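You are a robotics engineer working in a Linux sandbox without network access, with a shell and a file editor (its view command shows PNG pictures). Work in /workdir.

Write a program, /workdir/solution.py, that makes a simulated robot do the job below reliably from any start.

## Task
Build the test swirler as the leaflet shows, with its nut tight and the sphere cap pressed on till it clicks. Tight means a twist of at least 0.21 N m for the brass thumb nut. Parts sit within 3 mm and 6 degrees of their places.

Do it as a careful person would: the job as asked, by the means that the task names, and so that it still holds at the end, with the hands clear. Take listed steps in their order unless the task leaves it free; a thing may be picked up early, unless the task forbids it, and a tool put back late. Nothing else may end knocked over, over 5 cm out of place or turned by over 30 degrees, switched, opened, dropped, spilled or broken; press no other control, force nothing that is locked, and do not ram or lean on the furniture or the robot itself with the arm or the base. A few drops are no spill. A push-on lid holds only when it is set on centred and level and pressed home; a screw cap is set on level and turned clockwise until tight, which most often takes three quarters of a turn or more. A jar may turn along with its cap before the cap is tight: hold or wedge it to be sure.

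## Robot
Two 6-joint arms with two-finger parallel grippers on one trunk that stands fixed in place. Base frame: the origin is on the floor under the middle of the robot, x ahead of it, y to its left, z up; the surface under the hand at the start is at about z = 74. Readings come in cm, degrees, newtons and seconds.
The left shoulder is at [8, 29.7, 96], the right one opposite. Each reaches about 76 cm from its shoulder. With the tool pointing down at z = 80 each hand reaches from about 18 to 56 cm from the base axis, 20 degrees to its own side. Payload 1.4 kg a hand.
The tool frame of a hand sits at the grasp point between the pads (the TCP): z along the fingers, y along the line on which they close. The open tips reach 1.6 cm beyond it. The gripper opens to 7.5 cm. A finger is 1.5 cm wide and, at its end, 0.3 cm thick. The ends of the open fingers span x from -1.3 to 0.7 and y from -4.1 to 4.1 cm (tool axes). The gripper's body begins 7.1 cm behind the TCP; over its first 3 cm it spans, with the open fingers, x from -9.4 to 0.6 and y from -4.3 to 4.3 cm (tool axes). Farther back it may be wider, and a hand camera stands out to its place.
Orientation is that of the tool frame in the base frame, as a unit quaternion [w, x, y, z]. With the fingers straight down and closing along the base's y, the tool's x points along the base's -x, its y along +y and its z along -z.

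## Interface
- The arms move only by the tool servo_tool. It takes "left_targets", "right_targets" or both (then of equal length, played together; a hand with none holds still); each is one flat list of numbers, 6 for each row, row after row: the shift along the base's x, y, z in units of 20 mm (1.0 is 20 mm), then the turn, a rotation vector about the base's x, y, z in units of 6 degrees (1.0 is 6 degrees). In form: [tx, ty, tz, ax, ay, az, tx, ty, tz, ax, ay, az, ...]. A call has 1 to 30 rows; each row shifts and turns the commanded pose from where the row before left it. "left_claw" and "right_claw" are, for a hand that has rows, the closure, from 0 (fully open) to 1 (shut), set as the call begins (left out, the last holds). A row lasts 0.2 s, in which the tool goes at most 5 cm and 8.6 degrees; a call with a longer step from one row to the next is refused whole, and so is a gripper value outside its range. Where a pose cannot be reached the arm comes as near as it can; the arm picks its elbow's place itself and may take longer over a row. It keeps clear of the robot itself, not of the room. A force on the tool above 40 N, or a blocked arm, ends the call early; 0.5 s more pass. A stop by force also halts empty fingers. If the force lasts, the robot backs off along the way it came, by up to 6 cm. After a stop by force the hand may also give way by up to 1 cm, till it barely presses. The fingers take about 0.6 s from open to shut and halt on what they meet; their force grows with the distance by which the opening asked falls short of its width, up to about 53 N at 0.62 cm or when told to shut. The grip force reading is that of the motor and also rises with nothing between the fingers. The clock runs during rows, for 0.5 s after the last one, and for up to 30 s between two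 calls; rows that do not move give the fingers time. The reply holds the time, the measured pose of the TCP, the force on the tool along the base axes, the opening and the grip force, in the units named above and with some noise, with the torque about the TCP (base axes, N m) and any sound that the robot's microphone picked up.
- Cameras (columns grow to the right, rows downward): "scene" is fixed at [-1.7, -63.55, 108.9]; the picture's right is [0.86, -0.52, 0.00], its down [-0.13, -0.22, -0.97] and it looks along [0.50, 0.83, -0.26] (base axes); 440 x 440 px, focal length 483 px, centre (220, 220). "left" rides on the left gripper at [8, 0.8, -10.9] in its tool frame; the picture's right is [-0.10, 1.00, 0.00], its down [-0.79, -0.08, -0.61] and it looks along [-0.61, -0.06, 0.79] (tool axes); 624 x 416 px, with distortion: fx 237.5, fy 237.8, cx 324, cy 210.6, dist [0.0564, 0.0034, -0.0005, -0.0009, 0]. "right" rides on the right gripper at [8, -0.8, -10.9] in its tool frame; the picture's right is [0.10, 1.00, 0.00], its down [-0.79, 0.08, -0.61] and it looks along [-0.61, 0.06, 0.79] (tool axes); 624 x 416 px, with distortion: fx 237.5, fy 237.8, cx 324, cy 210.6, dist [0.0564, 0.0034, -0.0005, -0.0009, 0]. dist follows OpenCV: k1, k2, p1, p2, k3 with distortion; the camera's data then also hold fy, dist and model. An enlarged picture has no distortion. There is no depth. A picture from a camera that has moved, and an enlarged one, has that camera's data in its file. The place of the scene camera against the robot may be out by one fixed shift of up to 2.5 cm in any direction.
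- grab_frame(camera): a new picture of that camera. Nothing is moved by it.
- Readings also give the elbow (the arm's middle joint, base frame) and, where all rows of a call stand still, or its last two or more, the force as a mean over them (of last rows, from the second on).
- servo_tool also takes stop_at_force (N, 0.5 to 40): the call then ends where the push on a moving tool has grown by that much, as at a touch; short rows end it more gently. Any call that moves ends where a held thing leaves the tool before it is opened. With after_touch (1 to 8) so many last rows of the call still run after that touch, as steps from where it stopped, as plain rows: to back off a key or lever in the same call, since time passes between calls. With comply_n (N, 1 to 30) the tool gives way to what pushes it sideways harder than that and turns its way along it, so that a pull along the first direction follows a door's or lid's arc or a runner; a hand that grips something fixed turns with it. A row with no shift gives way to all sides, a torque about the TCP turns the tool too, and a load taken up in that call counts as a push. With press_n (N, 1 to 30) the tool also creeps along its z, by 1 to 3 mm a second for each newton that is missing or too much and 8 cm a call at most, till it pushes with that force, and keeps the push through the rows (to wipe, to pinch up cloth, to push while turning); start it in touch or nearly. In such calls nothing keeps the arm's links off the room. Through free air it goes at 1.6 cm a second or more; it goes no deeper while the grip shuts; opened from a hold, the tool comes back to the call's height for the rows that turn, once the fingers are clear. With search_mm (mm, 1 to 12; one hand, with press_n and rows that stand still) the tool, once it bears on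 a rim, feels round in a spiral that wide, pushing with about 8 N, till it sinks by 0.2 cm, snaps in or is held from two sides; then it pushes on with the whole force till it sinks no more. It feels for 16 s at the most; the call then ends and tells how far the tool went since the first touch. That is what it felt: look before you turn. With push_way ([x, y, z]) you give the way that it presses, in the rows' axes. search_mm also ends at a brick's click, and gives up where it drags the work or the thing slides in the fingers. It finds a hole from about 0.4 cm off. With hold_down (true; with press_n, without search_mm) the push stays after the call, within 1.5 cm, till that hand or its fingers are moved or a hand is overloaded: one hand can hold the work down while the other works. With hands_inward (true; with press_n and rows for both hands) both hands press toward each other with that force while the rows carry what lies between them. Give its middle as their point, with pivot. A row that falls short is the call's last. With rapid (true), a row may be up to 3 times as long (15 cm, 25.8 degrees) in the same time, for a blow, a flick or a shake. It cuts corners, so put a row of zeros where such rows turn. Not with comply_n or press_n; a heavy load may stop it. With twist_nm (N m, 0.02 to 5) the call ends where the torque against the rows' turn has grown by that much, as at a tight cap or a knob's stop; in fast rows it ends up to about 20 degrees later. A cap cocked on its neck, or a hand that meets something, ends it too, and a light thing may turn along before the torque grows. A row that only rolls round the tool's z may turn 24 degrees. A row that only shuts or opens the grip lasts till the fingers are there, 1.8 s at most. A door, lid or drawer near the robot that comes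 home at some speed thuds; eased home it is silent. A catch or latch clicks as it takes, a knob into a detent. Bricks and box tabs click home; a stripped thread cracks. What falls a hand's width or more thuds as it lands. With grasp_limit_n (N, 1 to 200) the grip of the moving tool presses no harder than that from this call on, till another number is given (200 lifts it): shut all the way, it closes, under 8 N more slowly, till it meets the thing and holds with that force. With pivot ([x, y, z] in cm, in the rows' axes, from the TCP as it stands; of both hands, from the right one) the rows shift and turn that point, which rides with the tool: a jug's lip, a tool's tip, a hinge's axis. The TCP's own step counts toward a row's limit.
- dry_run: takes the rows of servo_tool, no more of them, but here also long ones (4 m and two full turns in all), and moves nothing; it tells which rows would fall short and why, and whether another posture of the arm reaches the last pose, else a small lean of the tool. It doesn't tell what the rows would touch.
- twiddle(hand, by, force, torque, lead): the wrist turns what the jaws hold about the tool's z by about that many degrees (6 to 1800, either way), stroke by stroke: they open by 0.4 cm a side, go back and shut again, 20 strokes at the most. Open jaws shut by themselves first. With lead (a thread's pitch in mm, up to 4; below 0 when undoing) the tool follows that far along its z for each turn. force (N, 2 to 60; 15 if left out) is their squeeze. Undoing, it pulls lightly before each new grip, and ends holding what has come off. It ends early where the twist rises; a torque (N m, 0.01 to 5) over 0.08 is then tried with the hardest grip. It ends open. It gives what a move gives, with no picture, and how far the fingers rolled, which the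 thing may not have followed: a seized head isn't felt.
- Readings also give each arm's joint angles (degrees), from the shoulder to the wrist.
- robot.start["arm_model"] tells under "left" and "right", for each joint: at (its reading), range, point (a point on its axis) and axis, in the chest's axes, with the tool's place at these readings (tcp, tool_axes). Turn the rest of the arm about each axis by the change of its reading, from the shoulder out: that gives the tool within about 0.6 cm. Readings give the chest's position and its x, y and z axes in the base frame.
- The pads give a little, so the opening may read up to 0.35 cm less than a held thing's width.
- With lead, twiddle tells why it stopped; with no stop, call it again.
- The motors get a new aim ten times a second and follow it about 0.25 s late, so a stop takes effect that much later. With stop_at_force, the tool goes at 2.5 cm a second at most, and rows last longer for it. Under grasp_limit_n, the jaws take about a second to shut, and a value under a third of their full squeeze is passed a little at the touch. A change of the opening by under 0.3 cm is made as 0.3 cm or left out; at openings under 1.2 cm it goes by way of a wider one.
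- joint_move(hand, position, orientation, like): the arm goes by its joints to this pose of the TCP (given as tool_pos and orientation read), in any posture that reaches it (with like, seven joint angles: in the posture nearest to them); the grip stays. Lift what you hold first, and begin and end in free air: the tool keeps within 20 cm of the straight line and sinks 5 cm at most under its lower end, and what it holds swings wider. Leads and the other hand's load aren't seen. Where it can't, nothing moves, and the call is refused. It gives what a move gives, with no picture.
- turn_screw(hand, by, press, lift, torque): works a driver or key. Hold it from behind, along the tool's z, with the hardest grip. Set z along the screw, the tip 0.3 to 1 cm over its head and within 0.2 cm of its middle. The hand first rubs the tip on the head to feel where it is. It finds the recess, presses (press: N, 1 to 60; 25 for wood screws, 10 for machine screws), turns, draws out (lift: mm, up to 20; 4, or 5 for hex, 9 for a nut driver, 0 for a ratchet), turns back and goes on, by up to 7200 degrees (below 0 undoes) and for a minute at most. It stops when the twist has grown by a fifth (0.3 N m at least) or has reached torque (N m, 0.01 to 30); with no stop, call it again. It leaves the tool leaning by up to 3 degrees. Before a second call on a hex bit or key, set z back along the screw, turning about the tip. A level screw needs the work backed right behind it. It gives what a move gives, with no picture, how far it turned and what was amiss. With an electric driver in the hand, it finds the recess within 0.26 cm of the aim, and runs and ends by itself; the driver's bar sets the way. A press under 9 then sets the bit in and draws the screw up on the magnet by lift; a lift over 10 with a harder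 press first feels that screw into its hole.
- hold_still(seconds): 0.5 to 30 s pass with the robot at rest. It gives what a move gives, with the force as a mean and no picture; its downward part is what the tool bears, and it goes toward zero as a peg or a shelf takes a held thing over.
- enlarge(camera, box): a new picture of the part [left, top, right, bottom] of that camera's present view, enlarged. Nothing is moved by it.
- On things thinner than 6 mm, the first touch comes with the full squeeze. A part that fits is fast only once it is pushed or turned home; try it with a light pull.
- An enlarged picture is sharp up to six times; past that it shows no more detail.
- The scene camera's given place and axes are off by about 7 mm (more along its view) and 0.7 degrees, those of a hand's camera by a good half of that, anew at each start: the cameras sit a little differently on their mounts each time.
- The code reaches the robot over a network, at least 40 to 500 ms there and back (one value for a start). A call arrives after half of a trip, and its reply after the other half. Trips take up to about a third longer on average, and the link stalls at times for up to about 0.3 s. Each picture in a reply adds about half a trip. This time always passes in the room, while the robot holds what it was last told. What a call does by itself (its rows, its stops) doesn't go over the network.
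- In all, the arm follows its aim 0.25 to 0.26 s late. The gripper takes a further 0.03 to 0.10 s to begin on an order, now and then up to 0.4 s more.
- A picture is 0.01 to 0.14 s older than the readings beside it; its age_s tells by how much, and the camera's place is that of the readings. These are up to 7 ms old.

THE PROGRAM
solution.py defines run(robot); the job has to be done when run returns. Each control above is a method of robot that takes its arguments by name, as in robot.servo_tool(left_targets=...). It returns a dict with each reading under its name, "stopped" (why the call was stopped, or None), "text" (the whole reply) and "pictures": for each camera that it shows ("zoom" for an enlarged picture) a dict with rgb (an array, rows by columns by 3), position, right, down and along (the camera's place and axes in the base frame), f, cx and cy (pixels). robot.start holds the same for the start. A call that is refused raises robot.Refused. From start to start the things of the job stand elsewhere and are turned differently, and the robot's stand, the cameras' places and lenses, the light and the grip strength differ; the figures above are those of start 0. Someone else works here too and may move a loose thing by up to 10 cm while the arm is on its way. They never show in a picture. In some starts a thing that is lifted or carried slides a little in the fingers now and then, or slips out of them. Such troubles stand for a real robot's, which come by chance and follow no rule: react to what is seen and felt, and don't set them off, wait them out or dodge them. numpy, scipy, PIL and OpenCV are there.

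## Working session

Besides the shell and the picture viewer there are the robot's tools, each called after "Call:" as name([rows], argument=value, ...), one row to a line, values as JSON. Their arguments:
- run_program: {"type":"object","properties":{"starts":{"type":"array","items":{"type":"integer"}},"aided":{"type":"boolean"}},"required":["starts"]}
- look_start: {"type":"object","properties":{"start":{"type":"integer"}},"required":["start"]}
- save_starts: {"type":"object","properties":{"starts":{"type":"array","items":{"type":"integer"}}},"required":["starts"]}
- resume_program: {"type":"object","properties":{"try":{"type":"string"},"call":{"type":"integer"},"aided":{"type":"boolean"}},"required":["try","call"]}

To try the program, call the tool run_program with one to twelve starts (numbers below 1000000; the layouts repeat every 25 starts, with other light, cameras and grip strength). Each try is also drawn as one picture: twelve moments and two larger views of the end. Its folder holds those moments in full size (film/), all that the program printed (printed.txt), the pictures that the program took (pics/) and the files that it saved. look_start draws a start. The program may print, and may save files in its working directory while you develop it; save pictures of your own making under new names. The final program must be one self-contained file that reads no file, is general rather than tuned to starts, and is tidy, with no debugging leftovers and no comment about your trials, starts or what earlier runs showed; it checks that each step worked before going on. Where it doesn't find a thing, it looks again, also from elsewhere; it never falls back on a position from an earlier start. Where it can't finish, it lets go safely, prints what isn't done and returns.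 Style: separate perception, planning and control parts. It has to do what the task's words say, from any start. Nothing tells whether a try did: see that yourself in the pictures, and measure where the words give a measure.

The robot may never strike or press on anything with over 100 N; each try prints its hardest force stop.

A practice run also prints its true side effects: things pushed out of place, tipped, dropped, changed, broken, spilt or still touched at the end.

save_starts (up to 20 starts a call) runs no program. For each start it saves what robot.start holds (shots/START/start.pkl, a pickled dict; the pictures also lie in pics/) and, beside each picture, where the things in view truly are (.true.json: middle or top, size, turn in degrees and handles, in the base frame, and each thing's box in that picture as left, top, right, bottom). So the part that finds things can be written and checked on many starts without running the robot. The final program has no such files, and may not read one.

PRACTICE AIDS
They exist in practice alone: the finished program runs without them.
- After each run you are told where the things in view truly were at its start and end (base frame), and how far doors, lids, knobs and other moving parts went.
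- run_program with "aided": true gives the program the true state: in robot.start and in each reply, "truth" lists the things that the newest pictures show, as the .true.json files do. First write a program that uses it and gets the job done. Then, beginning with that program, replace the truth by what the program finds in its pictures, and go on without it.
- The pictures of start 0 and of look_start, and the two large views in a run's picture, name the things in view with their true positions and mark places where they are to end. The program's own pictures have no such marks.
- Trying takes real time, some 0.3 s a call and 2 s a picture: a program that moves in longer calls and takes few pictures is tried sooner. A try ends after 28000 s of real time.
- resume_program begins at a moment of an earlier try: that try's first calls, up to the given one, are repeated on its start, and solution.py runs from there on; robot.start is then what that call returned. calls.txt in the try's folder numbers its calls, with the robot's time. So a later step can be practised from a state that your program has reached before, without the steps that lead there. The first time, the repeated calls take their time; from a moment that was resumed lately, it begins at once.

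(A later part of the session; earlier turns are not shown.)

```bash
cd /workdir; cat src/h_survey.py src/i_eyes.py src/i_search.py
```

```text
# =============================================================================
# Perception: the table top as a whole
# =============================================================================

class Grid:
    """Square cells over the table; rows run along the base's x, columns along its y."""

    LOW, HIGH = np.array([10.0, -62.0]), np.array([90.0, 66.0])

    def __init__(self, cell):
        self.cell = cell
        self.shape = tuple(((self.HIGH - self.LOW) / cell).astype(int))
        self.spots = self.LOW + cell * np.dstack(np.indices(self.shape))

    def index(self, spots):
        cells = np.round((spots[..., :2] - self.LOW) / self.cell).astype(int)
        return tuple(np.moveaxis(np.clip(cells, 0, np.subtract(self.shape, 1)), -1, 0))

    def cover(self, points):
        """The cells under the convex hull of some points."""
        corners = np.round((points[:, :2] - self.LOW) / self.cell).astype(np.int32)[:, ::-1]
        return cv2.fillConvexPoly(np.zeros(self.shape, np.uint8), cv2.convexHull(corners.copy()), 1) > 0

    def away(self, cells):
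        """From each cell to the nearest of the given ones."""
        return distance_transform_edt(~cells) * self.cell


class View:
    """A whole picture with each pixel named by its colour, judged against the table's."""

    # Log ratios of red and of blue to green, less those of the table.
    TINTS = {'table': (0, 0), 'grey': (0.13, 0.10), 'red': (1.25, -0.07),
             'blue': (-0.33, 0.62), 'brass': (0.37, -0.87)}
    NAMES = list(TINTS) + ['other', 'hidden']

    def __init__(self, picture, hand, read, hidden, usual_tone):
        """hidden: sets of points whose hulls block the view. usual_tone: for when little of the table shows."""
        self.picture, self.hand, self.read = picture, hand, read
        blocked = np.zeros(picture.rgb.shape[:2], np.uint8)
        for points in hidden:
            cv2.fillConvexPoly(blocked, cv2.convexHull(picture.pixels(points).astype(np.int32)), 1)
        blocked = cv2.dilate(blocked, np.ones((15, 15), np.uint8)) > 0
        self.names = np.where(blocked, self.NAMES.index('hidden'), 0).astype(np.uint8)
        tones = np.log(cv2.GaussianBlur(picture.rgb.astype(np.float32), (0, 0), 1.0) + 8)
        tones = np.dstack([tones[..., 0] - tones[..., 1], tones[..., 2] - tones[..., 1], tones[..., 1]])
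        self.table_tone = self._table_tone(tones, usual_tone)
        tones -= self.table_tone
        misses = norm(tones[:, :, None, :2] - np.array(list(self.TINTS.values()), np.float32), axis=-1)
        table = ((misses[..., 0] < 0.08) & (tones[..., 2] > -0.9)).astype(np.uint8)
        table = cv2.morphologyEx(cv2.medianBlur(table, 3), cv2.MORPH_OPEN, np.ones((3, 3), np.uint8))
        misses[..., 0] = np.inf
        names = np.where(misses.min(2) < 0.45, misses.argmin(2), self.NAMES.index('other'))
        self.names[~blocked] = np.where(table, 0, names)[~blocked]
        self.brightness = tones[..., 2]

    def _table_tone(self, tones, usual):
        """The commonest of the greener tones in the middle of the table."""
        spots = np.array(list(itertools.product(range(30, 62), range(-25, 38), [TABLE])))
        seen, pixels = self.look(spots)
        if seen.sum() < 100:
            return usual
        found = tones[pixels][seen]
        found = found[found[:, :2].sum(1) <= np.percentile(found[:, :2].sum(1), 70)]
        near = norm(found[:, None, :2] - found[::10, :2], axis=2) < 0.04
        return np.median(found[near[:, near.sum(0).argmax()]], 0)

    def look(self, points):
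        """Which points are in view, and their pixels as array indices."""
        ahead = apply(inv(self.picture.camera), points)
        pixels = self.picture.pixels(points)
        seen = self.picture.shows(pixels) & (ahead[..., 2] > 0.4 * norm(ahead, axis=-1))
        columns, rows = np.moveaxis(np.where(seen[..., None], np.round(pixels), 0).astype(int), -1, 0)
        return seen & (self.names[rows, columns] != self.NAMES.index('hidden')), (rows, columns)


class Survey:
    """Some views laid over each other on the table's plane."""

    GRID = Grid(0.25)
    BRIGHTNESS = {'black': (-9, -0.3), 'dark': (-0.8, 0.15), 'light': (-0.1, 9)}

    def __init__(self, views):
        self.views = views
        points = np.dstack([self.GRID.spots, np.full(self.GRID.shape, TABLE + 0.5)])
        self.counts = np.zeros((len(View.NAMES),) + self.GRID.shape, np.float32)
        self.brightness = np.zeros(self.GRID.shape, np.float32)
        for view in views:
            seen, pixels = view.look(points)
            weight = seen * (30 / norm(points - view.picture.camera[:3, 3], axis=2)) ** 4
            for index, counts in enumerate(self.counts):
                counts += weight * (view.names[pixels] == index)
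            self.brightness += weight * view.brightness[pixels]
        self.total = self.counts.sum(0)

    def _mean(self, values, kernel):
        def blurred(image):
            return cv2.filter2D(image.astype(np.float32), -1, kernel / kernel.sum())
        return blurred(values / (self.total + 1e-6)) / np.maximum(blurred(self.total > 0), 0.8)

    def _kernels(self, points):
        """A footprint round its middle, and a band round that."""
        cell = self.GRID.cell
        half = int((norm(points, axis=1).max() + 2) / cell)
        inside = np.zeros((2 * half + 1,) * 2, np.uint8)
        corners = cv2.convexHull(np.round(16 * (points[:, ::-1] / cell + half)).astype(np.int32))
        cv2.fillConvexPoly(inside, corners, 1, shift=4)
        away = distance_transform_edt(1 - inside) * cell
        return inside.astype(np.float32), ((away > 0.3) & (away < 1.4)).astype(np.float32)

    def candidates(self, kind, lies, least=0.2):
        """Scores and poses of the patches that have the colour and outline of a part that lies so, best first."""
        table = self.counts[0]
        counts = sum(self.counts[View.NAMES.index(name)] for name in kind.tints if name != 'table')
        low, high = self.BRIGHTNESS.get(kind.colour, (-9, 9))
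        poses = [turn(z=angle) @ lie for lie in lies for angle in ([0] if kind.round(lie) else range(0, 180, 10))]
        best, chosen = np.zeros(self.GRID.shape), np.zeros(self.GRID.shape, int)
        for index, T in enumerate(poses):
            inside, band = self._kernels(apply(T, kind.points)[:, :2])
            brightness = self._mean(self.brightness, inside)
            outline = self._mean(self.total - table, inside) + self._mean(table, band) - 1
            score = (outline * np.minimum(self._mean(counts, inside) / 0.6, 1) ** 2
                     * (brightness > low) * (brightness < high))
            chosen[score > best] = index
            best = np.maximum(best, score)
        found = []
        while best.max() > least and len(found) < 6:
            cell = np.unravel_index(best.argmax(), best.shape)
            spot = self.GRID.spots[cell]
            found.append((best[cell], shift(*spot, TABLE) @ poses[chosen[cell]]))
            best[norm(self.GRID.spots - spot, axis=2) < kind.radius + 1] = 0
        return found

    def surroundings(self, things):
        """All but the given things, as high as the lowest sight lines to the table that pass over it."""
        grid = Surroundings.GRID
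        table = (self.counts[0] > 0.25 * self.total)[self.GRID.index(grid.spots)]
        for thing in things:
            table |= grid.away(grid.cover(apply(thing.pose, thing.kind.points))) < 1.2
        patches = label(table)[0]
        table = patches == np.bincount(patches[table]).argmax()
        table = ~binary_opening(~table, np.ones((2, 2)), border_value=1)
        heights = np.where(table, 0.0, Surroundings.TOP)
        for height in np.r_[1:12, 12:Surroundings.TOP:2]:
            undecided = heights > height
            points = np.c_[grid.spots[undecided], np.full(undecided.sum(), TABLE + height)]
            passes = 0
            for view in self.views:
                seen, pixels = view.look(points)
                eye = view.picture.camera[:3, 3]
                lands = eye + (points - eye) * (eye[2] - TABLE) / max(eye[2] - TABLE - height, 0.1)
                passes = passes | (seen & (view.names[pixels] == 0) & table[grid.index(lands)])
            heights[undecided] = np.where(passes, height, Surroundings.TOP)
        heights = np.minimum(heights, Surroundings.UNSEEN)
        room = grid.cover(np.vstack([grid.spots[table], grid.LOW, (grid.LOW[0], AIRSPACE[1])]))
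        heights[room & (grid.spots[..., 0] < 36) & (table.cumsum(0) == 0)] = 0
        return Surroundings(table, heights)


class Surroundings:
    """The walls and other people's things, as a height map."""

    GRID, TOP = Grid(0.5), 36.0
    UNSEEN = np.where((GRID.spots < AIRSPACE[:2]).all(-1), AIRSPACE[2] - TABLE, TOP)

    def __init__(self, table=np.zeros(GRID.shape, bool), heights=UNSEEN):
        self.table, self.heights = table, heights
        self.table_room = self.GRID.away(~table)
        solid = np.arange(0, self.TOP, self.GRID.cell) < heights[..., None]
        cells = distance_transform_edt(~solid) - np.where(solid, distance_transform_edt(solid), 1)
        self.field = (self.GRID.cell * cells).astype(np.float32)

    def room_on_table(self, spots):
        return self.table_room[self.GRID.index(spots)]

    def may_hold(self, spots):
        """Whether a part of the kit can lie at each spot; anywhere, till the table is mapped."""
        return (self.room_on_table(spots) > 1.4) | (not self.table.any())

    def distance(self, points):
        level = np.clip((points[..., 2] - TABLE) / self.GRID.cell, 0, self.field.shape[2] - 1)
        return self.field[(*self.GRID.index(points), level.astype(int))]


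# =============================================================================
# Perception: measuring things from close by
# =============================================================================

class Eyes:
    FAIR, GOOD, SURE = 0.35, 0.45, 0.55  # shares of a shape's edges that have to be found
    SEAT_DOUBT, SLOT_DOUBT = (0.2, 0.2, 0.3, 2, 2, 1.5), (0.05, 0.05, 0.05, 1.2, 0.3, 0.3)

    def __init__(self, world, calibration):
        self.world, self.calibration = world, calibration
        self.table_tones = dict.fromkeys(HANDS, 0.0)

    def close_up(self, arm, thing, slack, sinking=0.0):
        points = apply(thing.pose, thing.kind.points)
        return arm.picture(np.vstack([points + unit(points - thing.middle) * slack, points - sinking * UP]))

    def view(self, arm):
        """A whole picture, sorted by colour."""
        picture, tool = arm.picture(), arm.pose
        hidden = [apply(tool @ T, part.corners) for part, T, _ in hand_shape(arm.gap).members]
        hidden += [apply(thing.pose, thing.kind.points) for thing in self.world.carried_by(arm)]
        view = View(picture, arm.hand, arm.read, hidden, self.table_tones[arm.hand])
        self.table_tones[arm.hand] = view.table_tone
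        return view

    def survey(self, views):
        for view in views:
            view.picture.camera = self.calibration.camera(view.hand, view.read)
        return Survey(views)

    def clues(self, arm, spot, radius):
        known = [(thing.kind.shape, thing.pose) for thing in self.world.things if norm(thing.middle - spot) < 30]
        return Clues(arm.picture(spot + ring(radius, 0, 5)[:, :3]), self.view(arm),
                     Group([(hand_shape(arm.gap), arm.pose)] + known), spot)

    def fingers(self, arm, doubt):
        """Learns from the fingers how the camera sits on the hand."""
        picture = arm.picture(apply(arm.pose, list(itertools.product([0], (-4.5, 4.5), (-3, 3)))))
        picture.camera = self.calibration.mount(arm.hand)
        sight = -unit(picture.camera[:3, 3]) * doubt[2]
        fit = max((Fit(picture, finger_edges(arm.gap), shift(*sight * k), doubt) for k in (0, -0.7, 0.7, -1.4, 1.4)),
                  key=lambda fit: fit.support)
        shown(picture, fit, 'fingers', to_step(fit.pose))
        return fit.support > 0.65 and self.calibration.learn_fingers(
            arm.hand, inv(picture.camera) @ fit.pose, fit.information)

    def sight_plate(self, arm, rough, anew=False):
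        """Learns from the plate where the camera is; anew, also where the plate is."""
        plate = self.world.plate
        picture = self.close_up(arm, plate, 4 if rough else 1)
        if rough:
            fit = self.fit(arm, picture, [plate], plate.pose, (2, 2, 1, 2.5, 2.5, 4), range(-15, 16, 10))
        else:
            fit = self.fit(arm, picture, [plate], plate.pose, (0.5, 0.5, 0.5, 1, 1, 1.5))
        if fit.support < self.SURE:
            return not rough and self.sight_plate(arm, True)
        if anew:
            self.calibration.put_plate(fit.pose)
        learnt = self.calibration.learn_plate(arm.hand, arm.read, inv(picture.camera) @ fit.pose, fit.information)
        plate.put(self.calibration.plate())
        return learnt

    def covers(self, arm, picture, own):
        """What may stand between the camera and these things."""
        eye, near = picture.camera[:3, 3], []
        sight = own[0].middle - eye
        for other in self.world.things:
            share = np.clip((other.middle - eye) @ sight / (sight @ sight), 0, 1)
            if other not in own and (norm(eye + share * sight - other.middle)
                                     < other.kind.reach + own[0].kind.reach):
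                near.append((other.kind.shape, other.pose))
        return Group([(hand_shape(arm.gap + 0.25), arm.pose)] + near)

    @staticmethod
    def body(things, frame):
        return Group([(thing.kind.shape, inv(frame) @ thing.pose) for thing in things])

    def fit(self, arm, picture, own, frame, doubt, turns=(0,), spots=((0, 0),)):
        """Fits some things as one body; doubt and the turns and spots to begin at count in the given frame."""
        shape, covers = self.body(own, frame), self.covers(arm, picture, own)
        best = max((Fit(picture, shape, frame @ shift(*spot) @ turn(z=angle), doubt, covers)
                    for spot in spots for angle in turns), key=lambda fit: fit.support)
        best.motion = best.pose @ inv(frame)
        shown(picture, best, own[0].kind.name, best.step)
        return best

    def standing(self, arm, thing, picture=None, without=None, least=FAIR, doubt=(0.6, 0.6, 0.2, 0.4, 0.4, 2),
                 **beginnings):
        """A loose thing as it is seen from here; None if it isn't about where it was."""
        picture = picture or self.close_up(arm, thing, 1.5)
        own = [part for part in [thing] + self.world.carried_by(thing) if part is not without]
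        frame = shift(*thing.middle[:2], TABLE)
        if thing.kind.off_balance(thing.pose) > 1:
            doubt = np.maximum(doubt, (0, 0, 0, 3, 3, 3))
        fit = self.fit(arm, picture, own, frame, doubt, **beginnings)
        if fit.support < least:
            return None
        seen = fit.motion @ thing.pose
        level = shift(*fit.pose[:2, 3], TABLE) @ turn(z=heading(fit.pose[:3, 0]))
        thing.put(level @ inv(frame) @ thing.pose)
        return seen

    def identify(self, arm, thing):
        """Tells whether a thing is truly about where a survey put it, and how it is turned."""
        if thing.kind is PLATE:
            turns = range(0, 360 if self.world.carried_by(thing) else 40, 10)
        else:
            turns = (0,) if thing.kind.round(thing.pose) else (0, -10, 10, 180, 170, 190)
        picture = self.close_up(arm, thing, 2.5)
        return self.standing(arm, thing, picture, None, self.GOOD, (1, 1, 0.2, 0.4, 0.4, 4), turns=turns) is not None

    def trace(self, arm, host):
        """Follows the plate or the rack to where it may have been pushed."""
        own, frame = [host] + self.world.carried_by(host), shift(*host.middle[:2], TABLE)
        fit = self.fit(arm, self.close_up(arm, host, 10), own, frame, (2, 2, 0.01, 0.01, 0.01, 8),
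                       spots=list(itertools.product(range(-8, 9, 4), repeat=2)))
        host.put(fit.motion @ host.pose)

    def locate(self, arm, thing):
        """Like standing, but also for a thing in a host."""
        if thing.host is None:
            return self.standing(arm, thing)
        picture = self.close_up(arm, thing, 3.5)
        seen = self.standing(arm, thing.host, picture)
        if seen is None:
            return None
        return seen @ thing.local @ (self.leaning(arm, picture, thing, seen) if thing.kind is VANE else np.eye(4))

    def leaning(self, arm, picture, vane, host):
        """How a vane leans in its slot, if it clearly does; host is its host's pose as seen."""
        picture.camera = vane.host.pose @ inv(host) @ picture.camera
        covers, pivot = self.covers(arm, picture, [vane]), shift(z=SLOT_DEPTH / 2)
        fits = [Fit(picture, VANE.shape, vane.pose @ pivot @ turn(x=angle) @ inv(pivot), self.SLOT_DOUBT, covers)
                for angle in (0, -7, 7, -10, 10, -13, 13)]
        best = max(fits, key=lambda fit: fit.support)
        note('  leaning', fits[0].support, best.support, to_step(inv(vane.pose) @ best.pose))
        return inv(vane.pose) @ best.pose if best.support > max(1.3 * fits[0].support, self.FAIR) else np.eye(4)

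    def held(self, arm, thing):
        """A thing's pose in the tool's frame, as far as the camera tells it; a clear slide is remembered."""
        picture = self.close_up(arm, thing, 1.0, sinking=1.5)
        sight = PAD * UP - self.calibration.mount(arm.hand)[:3, 3]
        frame = arm.pose @ shift(z=PAD) @ turn(y=heading(sight[[2, 0]]))
        shape, covers = self.body([thing], frame), self.covers(arm, picture, [thing])
        method = EdgeOnFit if thing.kind is VANE and arm.gap < 1 else GripFit
        stayed = method(picture, shape, frame, covers)
        slid = max([method(picture, shape, guess, covers)
                    for guess in stayed.slid_guesses(unit(-frame[2, :3] * [1, 0, 1]))] + [stayed],
                   key=lambda fit: fit.support)
        fit = slid if slid.support > max(1.25 * stayed.support, method.GOOD) else stayed
        note('  options', stayed.support, slid.support, to_step(inv(frame) @ slid.pose))
        shown(picture, fit, 'held ' + thing.kind.name, difference(frame, fit.pose))
        seen = fit.pose @ inv(frame) @ thing.pose if fit.support > method.GOOD else thing.pose
        if fit is not stayed:
            thing.put(seen, arm)
        return inv(arm.pose) @ seen

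    def seated(self, arm, thing):
        """The fit of a thing against its host, from where it was put; None if one of them isn't seen."""
        picture = self.close_up(arm, thing, 3.5)
        host = self.standing(arm, thing.host, picture, without=thing)
        if host is None:
            return None
        picture.camera = thing.host.pose @ inv(host) @ picture.camera
        fit = self.fit(arm, picture, [thing], thing.pose, self.SEAT_DOUBT)
        return fit if fit.support >= self.GOOD else None


# =============================================================================
# Perception: finding a part that lies anyhow
# =============================================================================

class Clues:
    """The edges in a picture that no known thing accounts for, sorted by the way they run."""

    WAYS = 12
    SLACK = 0.22  # how far a known edge may show from its place

    def __init__(self, picture, view, known, spot):
        """view: the whole picture from the same place. known: the shape of all known things."""
        self.picture, self.view, self.known, self.scale = picture, view, known, picture.scale(spot)
        self.eye = picture.camera[:3, 3]
        slopes = [np.clip(20 * slope / picture.noise, -3e4, 3e4).astype(np.int16) for slope in picture.slopes]
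        edges = (cv2.Canny(*slopes, 100, 180, L2gradient=True) > 0) & (norm(picture.grain, axis=2) > 0.45)
        way = np.arctan2(picture.grain[..., 1], picture.grain[..., 0]) * self.WAYS / (2 * np.pi)
        drawn = np.zeros((self.WAYS,) + edges.shape, bool)
        drawn[self.indices(known.edges(self.eye, 2 / self.scale))] = True
        for k, some in enumerate(drawn):
            edges &= (abs(wrap(way - k, self.WAYS)) > 2) | (self.away(some) > self.SLACK)
        self.edges = edges
        self.distances = np.stack([self.away(edges & (abs(wrap(way - k, self.WAYS)) < 1.3))
                                   for k in range(self.WAYS)])
        self.distances[:, [0, -1]] = self.distances[:, :, [0, -1]] = 9

    def away(self, pixels):
        return cv2.distanceTransform((~pixels).astype(np.uint8), cv2.DIST_L2, 3).clip(0, 999) / self.scale

    def indices(self, samples):
        """The way, the row and the column of edge samples."""
        pixels = self.picture.pixels(samples[..., :3])
        dx, dy = np.moveaxis(self.picture.pixels(samples[..., :3] + 0.01 * samples[..., 3:]) - pixels, -1, 0)
        columns, rows = np.moveaxis(np.clip(pixels + 0.5, 0, self.picture.size - 1).astype(int), -1, 0)
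        return np.round(np.arctan2(dx, -dy) * self.WAYS / np.pi).astype(int) % self.WAYS, rows, columns

    def match(self, samples, tolerance):
        """For each edge sample, from 0 to 1: whether it lies on a clue."""
        return 1 / (1 + (self.distances[self.indices(samples)] / tolerance) ** 2)

    def open(self, points):
        return self.picture.shows(self.picture.pixels(points)) & ~self.known.hides(self.eye, points)

    def tinted(self, kind, points):
        return np.isin(self.view.names[self.view.look(points)[1]], [View.NAMES.index(name) for name in kind.tints])

    def promise(self, kind, points):
        """How well the clues and the colour round some points would suit a part's middle."""
        blurred = cv2.GaussianBlur(self.edges.astype(np.float32), (0, 0), 0.6 * kind.reach * self.scale)
        density = blurred[self.indices(np.c_[points, 0 * points])[1:]] * self.scale * kind.reach
        return ((0.1 + np.minimum(density, 1) * self.picture.shows(self.picture.pixels(points)))
                * (0.3 + self.tinted(kind, points)))


class Search:
    """Draws poses by chance where there are clues, and improves ever fewer of them."""

    SIGHTS = Rotation.random(400, random_state=0).apply(UP)
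    ROUNDS = ((3000, 12, 0.3), (600, 40, 0.22), (200, 60, 0.16), (80, 80, 0.12))  # poses, tries, tolerance
    DOUBT = np.repeat([0.2, 4], 3)
    UNMODELLED = np.repeat([0.15, 0.3], 3)

    def __init__(self, kind, clues, world):
        self.kind, self.clues, self.world = kind, clues, world
        self.random = np.random.default_rng(0)
        self.shape = Group([(kind.shape, shift(*-kind.middle))])  # all poses here are those of its middle
        self.points = self.random.permutation(kind.points - kind.middle)
        outlines = [self.shape.edges(25 * sight, max(0.2, kind.reach / 14)) for sight in self.SIGHTS]
        self.outlines = np.array([edges[np.linspace(0, len(edges) - 1, 60).astype(int)] for edges in outlines])

    def near(self, spot, radius, hunches):
        """How sure (0 to 1) the likeliest pose near a spot is, and that pose; hunches are poses to try as well."""
        poses = self.first_draw(spot, radius, 120000)
        scores = self.scores(poses, 0.4, 4)
        for count, tries, tolerance in self.ROUNDS:
            poses = self.best(poses, scores, count, 0.4)
            for size in (1.3 * tolerance, 0.6 * tolerance):
                poses, scores = self.improved(poses, tries, size, tolerance)
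        guesses = [*self.best(poses, scores, 10, 1.0), *(T @ shift(*self.kind.middle) for T in hunches)]
        found = [self.fitted(T) for T in guesses]
        note('  found', *[x for s, T in sorted(found, key=lambda p: -p[0])[:3] for x in (s, T[:3, 3], lean(T))])
        for _ in range(2):
            found = [self.fitted(max(found, key=lambda pair: pair[0])[1])]
        return found[0][0], found[0][1] @ shift(*-self.kind.middle)

    def first_draw(self, spot, radius, count):
        """Half of the poses are as the part would lie on a level top, half are turned anyhow."""
        points = self.random.uniform(-1, 1, (4 * count, 3)) * [radius, radius, 7] + (*spot[:2], TABLE + 7)
        likely = (np.prod([clues.promise(self.kind, points) for clues in self.clues], 0) ** 1.5
                  * np.exp((TABLE - points[:, 2]) / 5) * (1e-6 + self.world.surroundings.may_hold(points)))
        poses = np.tile(np.eye(4), (count, 1, 1))
        poses[:, :3, 3] = self.random.choice(points, count, p=likely / likely.sum())
        poses[:, :3, :3] = Rotation.random(count, random_state=0).as_matrix()
        headings = Rotation.from_rotvec(self.random.uniform(0, 7, (count // 2, 1)) * UP).as_matrix()
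        poses[1::2, :3, :3] = headings @ self.random.choice(np.array(self.kind.lies), count // 2)[:, :3, :3]
        return poses

    def scores(self, poses, tolerance, every):
        if len(poses) > 10000:
            return np.hstack([self.scores(some, tolerance, every) for some in np.array_split(poses, 20)])
        back, middles, total = poses[:, :3, :3].transpose(0, 2, 1), poses[:, None, :3, 3], 0
        for clues in self.clues:
            sights = (back * (clues.eye - middles)).sum(2)
            outlines = self.outlines[(sights @ self.SIGHTS.T).argmax(1), ::every]
            samples = np.dstack([outlines[..., :3] @ back + middles, outlines[..., 3:] @ back])
            total += clues.match(samples, tolerance).mean(1)
        return total * np.interp(self.kind.off_balance(poses), (3, 12), (1.12, 1))

    def improved(self, poses, tries, size, tolerance):
        """For each pose the best of some tries near it, and its score."""
        steps = self.random.normal(size=(len(poses), tries, 6)) * size * (np.arange(tries) / tries)[:, None] ** 0.5
        tried = np.repeat(poses[:, None], tries, 1)
        turns = Rotation.from_rotvec(steps[..., 3:].reshape(-1, 3) / (0.8 * self.kind.reach)).as_matrix()
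        tried[..., :3, :3] = turns.reshape(-1, tries, 3, 3) @ tried[..., :3, :3]
        tried[..., :3, 3] += steps[..., :3]
        scores = self.scores(tried.reshape(-1, 4, 4), tolerance, 1 + (tolerance > 0.2)).reshape(-1, tries)
        return tried[np.arange(len(poses)), scores.argmax(1)], scores.max(1)

    def plausible(self, poses, slack):
        """Less than 1 for poses that float, lie inside something, or lean against nothing."""
        points = self.points[:10 ** 6 // len(poses)] @ poses[:, :3, :3].transpose(0, 2, 1) + poses[:, None, :3, 3]
        things, table = self.world.distance(points), points[..., 2].min(1) - TABLE
        unpropped = (self.kind.off_balance(poses) > 25 * slack) & (things.min(1) > slack)
        return (np.interp(abs(np.minimum(things.min(1).clip(0), table)), (slack, slack + 1), (1, 0.5))
                * np.interp((things < 0).mean(1), (0.35, 0.7), (1, 0.3)) * np.where(unpropped, 0.7, 1)
                * np.where(self.world.surroundings.may_hold(poses[:, :3, 3]), 1, 0.6))

    def best(self, poses, scores, count, apart):
        """The best poses that are unlike each other."""
        order = np.argsort(-scores)[:3 * count + 100]
        poses = poses[order[np.argsort(-scores[order] * self.plausible(poses[order], 0.5))]]
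        marks = np.hstack([poses[:, :3, 3], poses[:, :3, 2] * self.kind.reach])
        neighbours, left = cKDTree(marks).query_ball_point(marks, apart), np.ones(len(poses), bool)
        for i, others in enumerate(neighbours):
            if left[i]:
                left[[j for j in others if j > i]] = False
        return poses[left][:count]

    def fitted(self, guess):
        """Fits a guess to each picture; gives how sure it is, and the pose that suits all pictures."""
        fits = [Fit(clues.picture, self.shape, guess, self.DOUBT, clues.known) for clues in self.clues]
        matches, tints = [], [[0]]
        for clues, fit in zip(self.clues, fits):
            samples = placed(fit.pose, self.shape.edges(apply(inv(fit.pose), clues.eye), 0.2))
            matches.append(np.where(clues.open(samples[:, :3]), clues.match(samples, 0.1), 0.35))
            points = apply(fit.pose, 0.85 * self.points)
            tints.append(clues.tinted(self.kind, points[clues.open(points)]))
        T = guess @ from_step(fused(fits, self.DOUBT, self.UNMODELLED))
        return np.hstack(matches).mean() * min(np.hstack(tints).mean() / 0.6, 1) * self.plausible(T[None], 0.35)[0], T
```

```bash
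cd /workdir; cat src/k_plan.py
```

```text
# =============================================================================
# Planning: clearance, routes, and how to take a part from one place to another
# =============================================================================

def straight(A, B, stride=2.0):
    """Poses along the straight line from A to B, without A."""
    step = difference(A, B)
    count = int(np.ceil(max(norm(step[:3]) / stride, norm(step[3:]) / 7, 1e-6)))
    return [moved(A, step * k / count) for k in range(1, count + 1)]


def points_of(things, frame):
    """Points on the surfaces of some things, in the given frame."""
    return np.vstack([np.zeros((0, 3))] + [apply(inv(frame) @ thing.pose, thing.kind.points) for thing in things])


class World:
    """The kit's things and their surroundings, as obstacles."""

    FAR = 3.0

    def __init__(self):
        self.things = [Thing(kind) for kind in (PLATE, RACK, HUB, SHROUD, PLUG, COLLAR, NUT, CAP)]
        self.plate, self.rack = self.things[:2]
        for slot in RACK_SLOTS:
            self.things.append(Thing(VANE))
            self.things[-1].put(self.rack.pose @ slot @ SUNK, self.rack)
        self.surroundings = Surroundings()
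        self.leeway = 0.0  # how much of the safe margin to the surroundings is given up

    def all(self, kind):
        return [thing for thing in self.things if thing.kind is kind]

    def missing(self):
        return [thing for thing in self.things if thing.missing]

    def carried_by(self, host):
        """All that goes where the host goes."""
        direct = [thing for thing in self.things if thing.host is host]
        return direct + [other for thing in direct for other in self.carried_by(thing)]

    def vacant(self, host, kind):
        """The seats of the plate or the slots of the rack that are free for this kind, in the host's frame."""
        places = kind.seats if host is self.plate else [slot @ SUNK for slot in RACK_SLOTS if kind is VANE]
        filled = [apply(thing.local, kind.middle) for thing in self.all(kind) if thing.host is host]
        return [place for place in places
                if all(norm(apply(place, kind.middle) - middle) > 1.2 for middle in filled)]

    def homes(self, thing):
        """The hosts and poses in which a missing thing may sit; the cap sits only where it has clicked."""
        homes = [(thing.last_host, thing.trail[0])] if isinstance(thing.last_host, Thing) else []
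        return homes + [(host, host.pose @ place) for host in (self.plate, self.rack)
                        for place in self.vacant(host, thing.kind) if thing.kind is not CAP]

    def lodge(self, thing, place):
        """Enters a thing that has been found, in a host if it sits in one."""
        home = [(T, host) for host, T in self.homes(thing) if thing.kind.apart(T, place) < 0.5]
        thing.put(*(home[0] if home else [thing.kind.settled(place)]))

    @contextmanager
    def supposing(self, thing, place):
        """Lets a thing be somewhere else for a while."""
        before = thing.host, thing.local
        thing.put(place)
        try:
            yield
        finally:
            thing.host, thing.local = before

    def room_on_table(self, spots, without):
        """From each spot to the nearest outline of a thing or of the free table."""
        outlines = np.vstack([apply(thing.pose, thing.kind.points)[:, :2] for thing in self.things
                              if thing.host is None and thing not in without])
        return np.minimum(cKDTree(outlines).query(spots)[0], self.surroundings.room_on_table(spots))

    def unclaimed(self, spot):
        """Whether nothing that is known stands at a spot on the table."""
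        return (self.surroundings.may_hold(spot)
                and all(thing.kind.shape.distance(apply(inv(thing.pose), spot + 0.5 * UP)) > 0
                        and norm((thing.middle - spot)[:2]) > 0.7 * thing.kind.radius
                        for thing in self.things if thing.host is None))

    def distance(self, points, without=()):
        """From each point to the nearest thing, up to FAR."""
        flat = points.reshape(-1, 3)
        low, high = flat.min(0), flat.max(0)
        nearest = np.minimum(self.surroundings.distance(flat) + self.leeway, self.FAR)
        for thing in self.things:
            if thing in without:
                continue
            middle, reach = thing.middle, thing.kind.reach + self.FAR
            if norm(np.clip(middle, low, high) - middle) < reach:
                near = np.flatnonzero(((flat - middle) ** 2).sum(1) < reach ** 2)
                found = thing.kind.shape.distance(apply(inv(thing.pose), flat[near]))
                nearest[near] = np.minimum(nearest[near], found)
        return nearest.reshape(points.shape[:-1])

    def clearance(self, tools, points, margins=0.0, without=()):
        """For each tool pose: the room between its points and the things, and the table."""
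        tools = np.asarray(tools)
        spread = points @ tools[:, :3, :3].transpose(0, 2, 1) + tools[:, None, :3, 3]
        return ((self.distance(spread, without) - margins).min(1),
                (spread[..., 2] - TABLE - margins).min(1))


Transfer = namedtuple('Transfer', 'cost hand thing grip opening key')


class Target:
    """Places for a part, in a host's frame or else on the table; travel is the guided way into them."""

    def __init__(self, kind, host, places, spinning=True):
        self.host, self.spinning, self.travel = host, spinning, kind.travel if host else 0
        self.places = np.reshape([place @ S for place in places for S in kind.symmetries[:None if spinning else 1]],
                                 (-1, 4, 4))
        self.costs = {}  # of placing, as far as they are worked out, by hand and grip

    @property
    def poses(self):
        return self.host.pose @ self.places if self.host else self.places


def grip_on(arm, thing):
    return Grip(inv(thing.local), arm.gap, 0)


class Planner:
    JOINT_ROOM = 3.0
    ROOM = 1.5  # kept round the hand on its way
    APPROACH = 3.5  # the hand comes straight down from this high
    HOVER = 1.5  # a part is lined up this high over the mouth of its seat
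    OPENING, TIGHT_OPENING, LETTING_GO = 1.4, 0.8, 0.8  # the gap beyond a part's width
    HAND_COSTS = {'left': 0.0, 'right': 0.5}
    HAND_HULL = hull_of(hand_points(0.5))
    AT_HOME = box((-13, 30), (-9, 9), (-40, 3))  # the space that a waiting arm takes, in its tool's frame

    def __init__(self, world, calibration):
        self.world, self.calibration = world, calibration
        self.random = np.random.default_rng(0)
        self.setbacks = Counter()  # of the transfers that have gone wrong, by their keys

    def joint_room(self, hand, tools):
        return self.calibration.chains[hand].margin(self.calibration.joints(hand, tools))

    def home(self, hand, aside=30):
        """Where an arm waits; the right one, which does less of the work, swings aside."""
        swing = turn(z=-aside if hand == 'right' else 0)
        return shift(*self.calibration.chains[hand].base) @ swing @ shift(19, 0, 98) @ POINTING_DOWN

    def room_to_other_arm(self, hand, tools, points):
        back = inv(self.home(other_hand(hand))) @ np.asarray(tools)
        return self.AT_HOME.distance(points @ back[:, :3, :3].transpose(0, 2, 1) + back[:, None, :3, 3]).min(1)

    def room(self, hand, tools, points, margins, without=()):
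        """For each tool pose: how far its points are from all else, the other arm at home included."""
        return np.min([self.room_to_other_arm(hand, tools, points),
                       *self.world.clearance(tools, points, margins, without)], 0)

    def viewpoints(self, hand, target, points, margins, without=()):
        """Free poses, drawn by chance, from which the hand's camera sees a point; the nearest first."""
        eyes = self.random.uniform((18, -36, 98), (56, 36, 113), (2500, 3))
        eyes = eyes[np.argsort(norm(eyes - target, axis=1))[:700]]
        ahead = heading(target[:2] - self.calibration.chains[hand].base)
        tools = np.array([aimed(eye, target, ahead + self.random.uniform(-100, 100)) for eye in eyes])
        tools = tools[self.joint_room(hand, tools) > 8]
        tools = tools[(tools[:, 2] @ np.c_[points, np.ones(len(points))].T).min(1) > AIRSPACE[2] + 2]
        if len(tools) == 0:
            return tools
        return tools[self.room(hand, tools, points[::2], margins[::2], without) > 1]

    def varied(self, hand, tools, count):
        """Some of the poses, with joint angles as unlike as can be; a middling one first."""
        q = self.calibration.joints(hand, tools) / [1, 1, 1, 1, 1, 3]
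        chosen = [np.argmin(norm(q - q.mean(0), axis=1))]
        while len(chosen) < count:
            chosen.append(np.argmax(norm(q[:, None] - q[chosen], axis=2).min(1)))
        return tools[chosen[:1] + sorted(chosen[1:], key=lambda i: q[i, 5])]

    def spread(self, hand, tools, spot, count):
        """Some of the poses, from which a spot is seen from sides as unlike as can be; the first one first."""
        sights, chosen = unit((tools @ self.calibration.mount(hand))[:, :3, 3] - spot), [0]
        while len(chosen) < count:
            chosen.append(np.argmax(norm(sights[:, None] - sights[chosen], axis=2).min(1)))
        return tools[chosen]

    def stroke(self, hand, tool, gap, without):
        """The longest free clockwise turn of an upright tool: its first and last angle from the given pose."""
        angles = np.arange(360, -361, -4)
        tools = np.array([tool @ turn(z=-angle) for angle in angles])
        free = ((self.joint_room(hand, tools) > self.JOINT_ROOM)
                & (self.joint_room(hand, raised(tools, self.APPROACH)) > 0)
                & (self.room(hand, tools, hand_points(gap), HAND_MARGINS, without) > 0.1))
        runs = label(free)[0]
        if not runs.any():
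            return None
        longest = angles[runs == np.bincount(runs[free]).argmax()]
        return longest[0], longest[-1]

    def posture_costs(self, hand, tools, rise):
        """How awkward each tool pose is; infinite if it, or the way up from it, is out of reach."""
        room = np.minimum(self.joint_room(hand, tools), self.joint_room(hand, raised(tools, rise)))
        roll = np.nan_to_num(self.calibration.joints(hand, tools)[..., 5])
        slant = np.degrees(np.arccos(np.clip(-tools[..., 2, 2], -1, 1)))
        cost = (slant / 50 + (np.maximum(slant - 45, 0) / 25) ** 2 + 3 * abs(tools[..., 2, 1])
                + np.maximum(15 - room, 0) / 12 + abs(roll) / 300)
        return np.where((room > self.JOINT_ROOM) & (lowest_point(tools, self.HAND_HULL) > TABLE - 0.4), cost, np.inf)

    def way_out(self, thing):
        """How far a part is lifted straight up when it is taken; off the rod, if it is on it."""
        plate = self.world.plate
        on_rod = thing is not plate and norm((thing.middle - plate.middle)[:2]) < thing.kind.radius / 2
        return max(self.APPROACH, on_rod * (TABLE + ROD_TOP + self.HOVER - lowest_point(thing.pose, thing.kind.points)))

    def best_pose(self, hand, tools, rise, gap, without, least=0.08):
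        """The cost and index of the best of some tool poses, to be left straight upward."""
        costs, best = self.posture_costs(hand, tools, rise), (np.inf, None)
        heights = np.linspace(0, rise, 2 + int(rise / 3))
        for i in np.argsort(costs):
            if costs[i] >= best[0]:
                break
            way = [raised(tools[i], h) for h in heights]
            things, table = self.world.clearance(way, hand_points(gap), HAND_MARGINS, without)
            if (min(things.min(), table.min()) > least
                    and self.room_to_other_arm(hand, way, PALM_POINTS).min() > self.ROOM):
                best = min(best, (costs[i] + 1.5 * max(0, 1 - things.min()) ** 2, i), key=lambda b: b[0])
        return best

    def placing(self, hand, thing, grip, target, least=0.08):
        """The cost of the best place in the target for a part held so, and that place."""
        cost, i = self.best_pose(hand, target.poses @ grip.pose, target.travel + self.HOVER,
                                 grip.width + self.LETTING_GO, [thing] + self.world.carried_by(thing), least)
        return cost, None if i is None else target.places[i]

    def placing_cost(self, hand, thing, grip, target):
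        name = hand, grip.pose.tobytes()
        if name not in target.costs:
            target.costs[name] = self.placing(hand, thing, grip, target)[0]
        return target.costs[name]

    def options(self, things, target):
        """Each hand, thing and grip that might serve: the least that it can cost, first, and its fixed part."""
        kind, bounds = things[0].kind, {}
        for thing, hand in itertools.product(things, HANDS):
            grips, spins = kind.grips_at(thing.pose), kind.symmetries
            if not target.spinning:
                grips, spins = [grip._replace(pose=S @ grip.pose) for grip in grips for S in spins], spins[:1]
            tools = thing.pose @ spins @ np.reshape([grip.pose for grip in grips], (-1, 1, 4, 4))
            for grip, taking in zip(grips, self.posture_costs(hand, tools, self.way_out(thing)).min(1)):
                if taking < np.inf:
                    name, key = (hand, grip.pose.tobytes()), (hand, thing, grip.width, round(lean(grip.pose)))
                    if name not in bounds:
                        bounds[name] = self.posture_costs(
                            hand, target.poses @ grip.pose, target.travel + self.HOVER).min(initial=np.inf)
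                    fixed = grip.cost + self.HAND_COSTS[hand] + self.setbacks[key]
                    yield fixed + taking + bounds[name], fixed, grip, spins, key

    def transfer(self, things, target, below=np.inf):
        """The best way to take one of the things into the target in one grip; None if none costs below this."""
        best = None
        for least, fixed, grip, spins, key in sorted(self.options(things, target), key=lambda option: option[0]):
            hand, thing = key[:2]
            if least >= below:
                break
            for opening in (self.OPENING, self.TIGHT_OPENING):
                cost = fixed + self.placing_cost(hand, thing, grip, target) + 2 * (self.OPENING - opening)
                if cost < below:
                    taking, i = self.best_pose(hand, thing.pose @ spins @ grip.pose, self.way_out(thing),
                                               grip.width + opening, [thing])
                    if cost + taking < below:
                        below = cost + taking
                        best = Transfer(below, hand, thing, grip._replace(pose=spins[i] @ grip.pose), opening, key)
        return best

    def prospects(self, thing, places, target):
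        """For a part that lies alike at each of some places: the least that a transfer into the target costs."""
        costs = np.full(len(places), np.inf)
        for hand, grip in itertools.product(HANDS, thing.kind.grips_at(places[0])):
            fixed = grip.cost + self.HAND_COSTS[hand] + self.placing_cost(hand, thing, grip, target)
            if fixed < np.inf:
                tools = np.array(places)[:, None] @ thing.kind.symmetries @ grip.pose
                costs = np.minimum(costs, fixed + self.posture_costs(hand, tools, self.APPROACH).min(1))
        return costs

    def peering(self, hand, hover, gap, thing, host):
        """Free poses near hover from which the camera sees the host past the thing in the hand; the best first."""
        offsets = np.array([(0, 0, 0), (0, 0, -1.5)] + [
            turn(z=angle)[:3, :3] @ (away, 0, drop)
            for away in (4, 7, 10, 13, 17) for angle in range(0, 360, 30) for drop in (0, -4, -8)])
        marks = points_of([host] + self.world.carried_by(host), np.eye(4))
        marks = marks[norm((marks - hover[:3, 3])[:, :2], axis=1) < 10][::17]
        covers = Group([(hand_shape(gap), np.eye(4)), (thing.kind.shape, thing.local)])
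        points = np.vstack([hand_points(gap), apply(thing.local, thing.kind.points)])
        camera, given = self.calibration.mount(hand), []

        def merit(offset):
            local = apply(inv(shift(*offset) @ hover), marks)
            ahead = apply(inv(camera), local)
            seen = (abs(ahead[:, :2]) < ahead[:, 2:] * [1.1, 0.8]).all(1) & ~covers.hides(camera[:3, 3], local)
            return min(seen.mean(), 0.45) - norm(offset) / 150

        reached = self.joint_room(hand, np.array([shift(*offset) @ hover for offset in offsets])) > 1
        for offset in sorted(offsets[reached], key=merit, reverse=True):
            tool = shift(*offset) @ hover
            if (all(norm(offset - other) > 5 for other in given)
                    and (not offset[:2].any() or self.room(hand, [tool], points, 0, [thing])[0] > self.ROOM)):
                note('  peering', merit(offset), offset)
                given.append(offset)
                yield tool

    def sweep(self, hand, A, B):
        """Poses on the way from A to B with all joints turning evenly, without A."""
        chain = self.calibration.chains[hand]
        q0, q1 = chain.joints(A), chain.joints(B)
        fine = [chain.forward(q) for q in np.linspace(q0, q1, 5)]
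        steps = np.array([difference(a, b) for a, b in zip(fine, fine[1:])])
        count = int(np.ceil(4 * max(norm(steps[:, :3], axis=1).max() / 2.5,
                                    norm(steps[:, 3:], axis=1).max() / 7, 1e-6)))
        return [chain.forward(q) for q in np.linspace(q0, q1, count + 1)[1:-1]] + [B]

    def lifted(self, hand, T, height):
        """T brought to a height, or as near it as the arm gets by drawing in toward its base."""
        inward = np.r_[unit(self.calibration.chains[hand].base - T[:2, 3]), 0]
        shares, backs = np.meshgrid((1, 0.75, 0.5, 0.25, 0), range(16), indexing='ij')
        options = np.tile(T, (shares.size, 1, 1))
        options[:, :3, 3] += np.outer(backs, inward) + np.outer(shares, UP) * (height - T[2, 3])
        reached = np.flatnonzero(self.joint_room(hand, options) > 1)
        return options[reached[0]] if len(reached) else T

    def ways(self, hand, start, goal):
        """The corners of ways to try: arches, and detours by a place where the tool changes its height."""
        chain, lifted = self.calibration.chains[hand], partial(self.lifted, hand)
        low, high = start[2, 3], goal[2, 3]
        heights = [(max(low, high) + rise,) * 2 for rise in (0, 2, 4, 7, 10, 13, 16)]
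        ways = [[start, lifted(start, first), lifted(goal, last), goal] for first, last in heights]
        heights += [(low + a, high + b) for a, b in itertools.product((0, 2.5, 5), repeat=2)]
        for first, last in heights:
            leave, arrive = lifted(start, first), lifted(goal, last)
            for _ in range(16):
                share = min(self.random.uniform(0, 1.6), 1)
                via = chain.forward((1 - share) * chain.joints(start) + share * chain.joints(goal))
                via = moved(via, self.random.normal(size=6) * [7, 7, 0, 3, 3, 12])
                ways.append([start, leave, lifted(via, first), lifted(via, last), arrive, goal])
        return [np.array(way) for way in ways if self.joint_room(hand, np.array(way[1:-1])).min() > -15]

    def way_cost(self, corners, loaded):
        """A way's length; with a load, also how far that would fall, the more so near the table's borders."""
        steps = norm([difference(A, B) / [1, 1, 1, 8, 8, 8] for A, B in zip(corners, corners[1:])], axis=1)
        middles = (corners[1:, :3, 3] + corners[:-1, :3, 3]) / 2
        exposure = 1 + 3 * np.exp(-self.world.surroundings.room_on_table(middles) / 8)
        return steps @ (1 + loaded * exposure * ((middles[:, 2] - TABLE) / 7) ** 2)

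    def route(self, hand, start, goal, gap, load):
        """Rows for a free way between two poses, slow where it is tight; None if there is none."""
        bodies = [(hand_points(gap), HAND_MARGINS)] + [(points_of(load, start), 0.0)] * bool(load)

        def room(tools):
            return np.stack([self.room(hand, tools, *body, load) for body in bodies]
                            + [self.joint_room(hand, np.array(tools)) + 0.5], 1)

        def lack(tools, found):
            """By how much the room falls short; near the ends, no more is asked than there is at them."""
            away = np.stack([norm(tools[:, :3, 3] - T[:3, 3], axis=1) for T in (start, goal)], 1)[..., None]
            wanted = np.minimum((ends - 0.15 + 0.1 * np.maximum(away - 7, 0)).min(1), self.ROOM)
            return (wanted - found).max() if (found > np.minimum(ends.min(0) - 0.15, 0.3)).all() else np.inf

        ends, best, least = room([start, goal]), None, 1.0
        for corners in sorted(self.ways(hand, start, goal), key=partial(self.way_cost, loaded=bool(load))):
            if lack(corners[1:-1], room(corners[1:-1])) >= least:
                continue
            tools = [T for A, B in zip(corners, corners[1:]) if norm(difference(A, B)) > 1e-3
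                     for T in self.sweep(hand, A, B)] or [goal]
            if lack(np.array(tools[::3]), room(tools[::3])) >= least:
                continue
            fine = np.array([T for A, B in zip([start] + tools, tools) for T in (between(A, B, 0.5), B)])
            found = room(fine)
            if lack(fine, found) < least:
                tight = minimum_filter1d(found.min(1), 5) < 0.9 * self.ROOM
                best, least = list(fine[tight | (np.arange(len(fine)) % 2 == 1)]), lack(fine, found)
                if least <= 0:
                    break
        note('  route', least, len(best or ()))
        return best


def aimed(eye, target, facing):
    """A tool pose whose camera, at eye, sees the target clear of the fingers."""
    z = unit(np.subtract(target, eye))
    y = unit(np.cross(z, turn(z=facing)[:3, :3] @ [-1, 0, 0]))
    return pose(np.stack([np.cross(y, z), y, z], 1), eye) @ turn(y=16) @ shift(-8, 0, 10.9)
```

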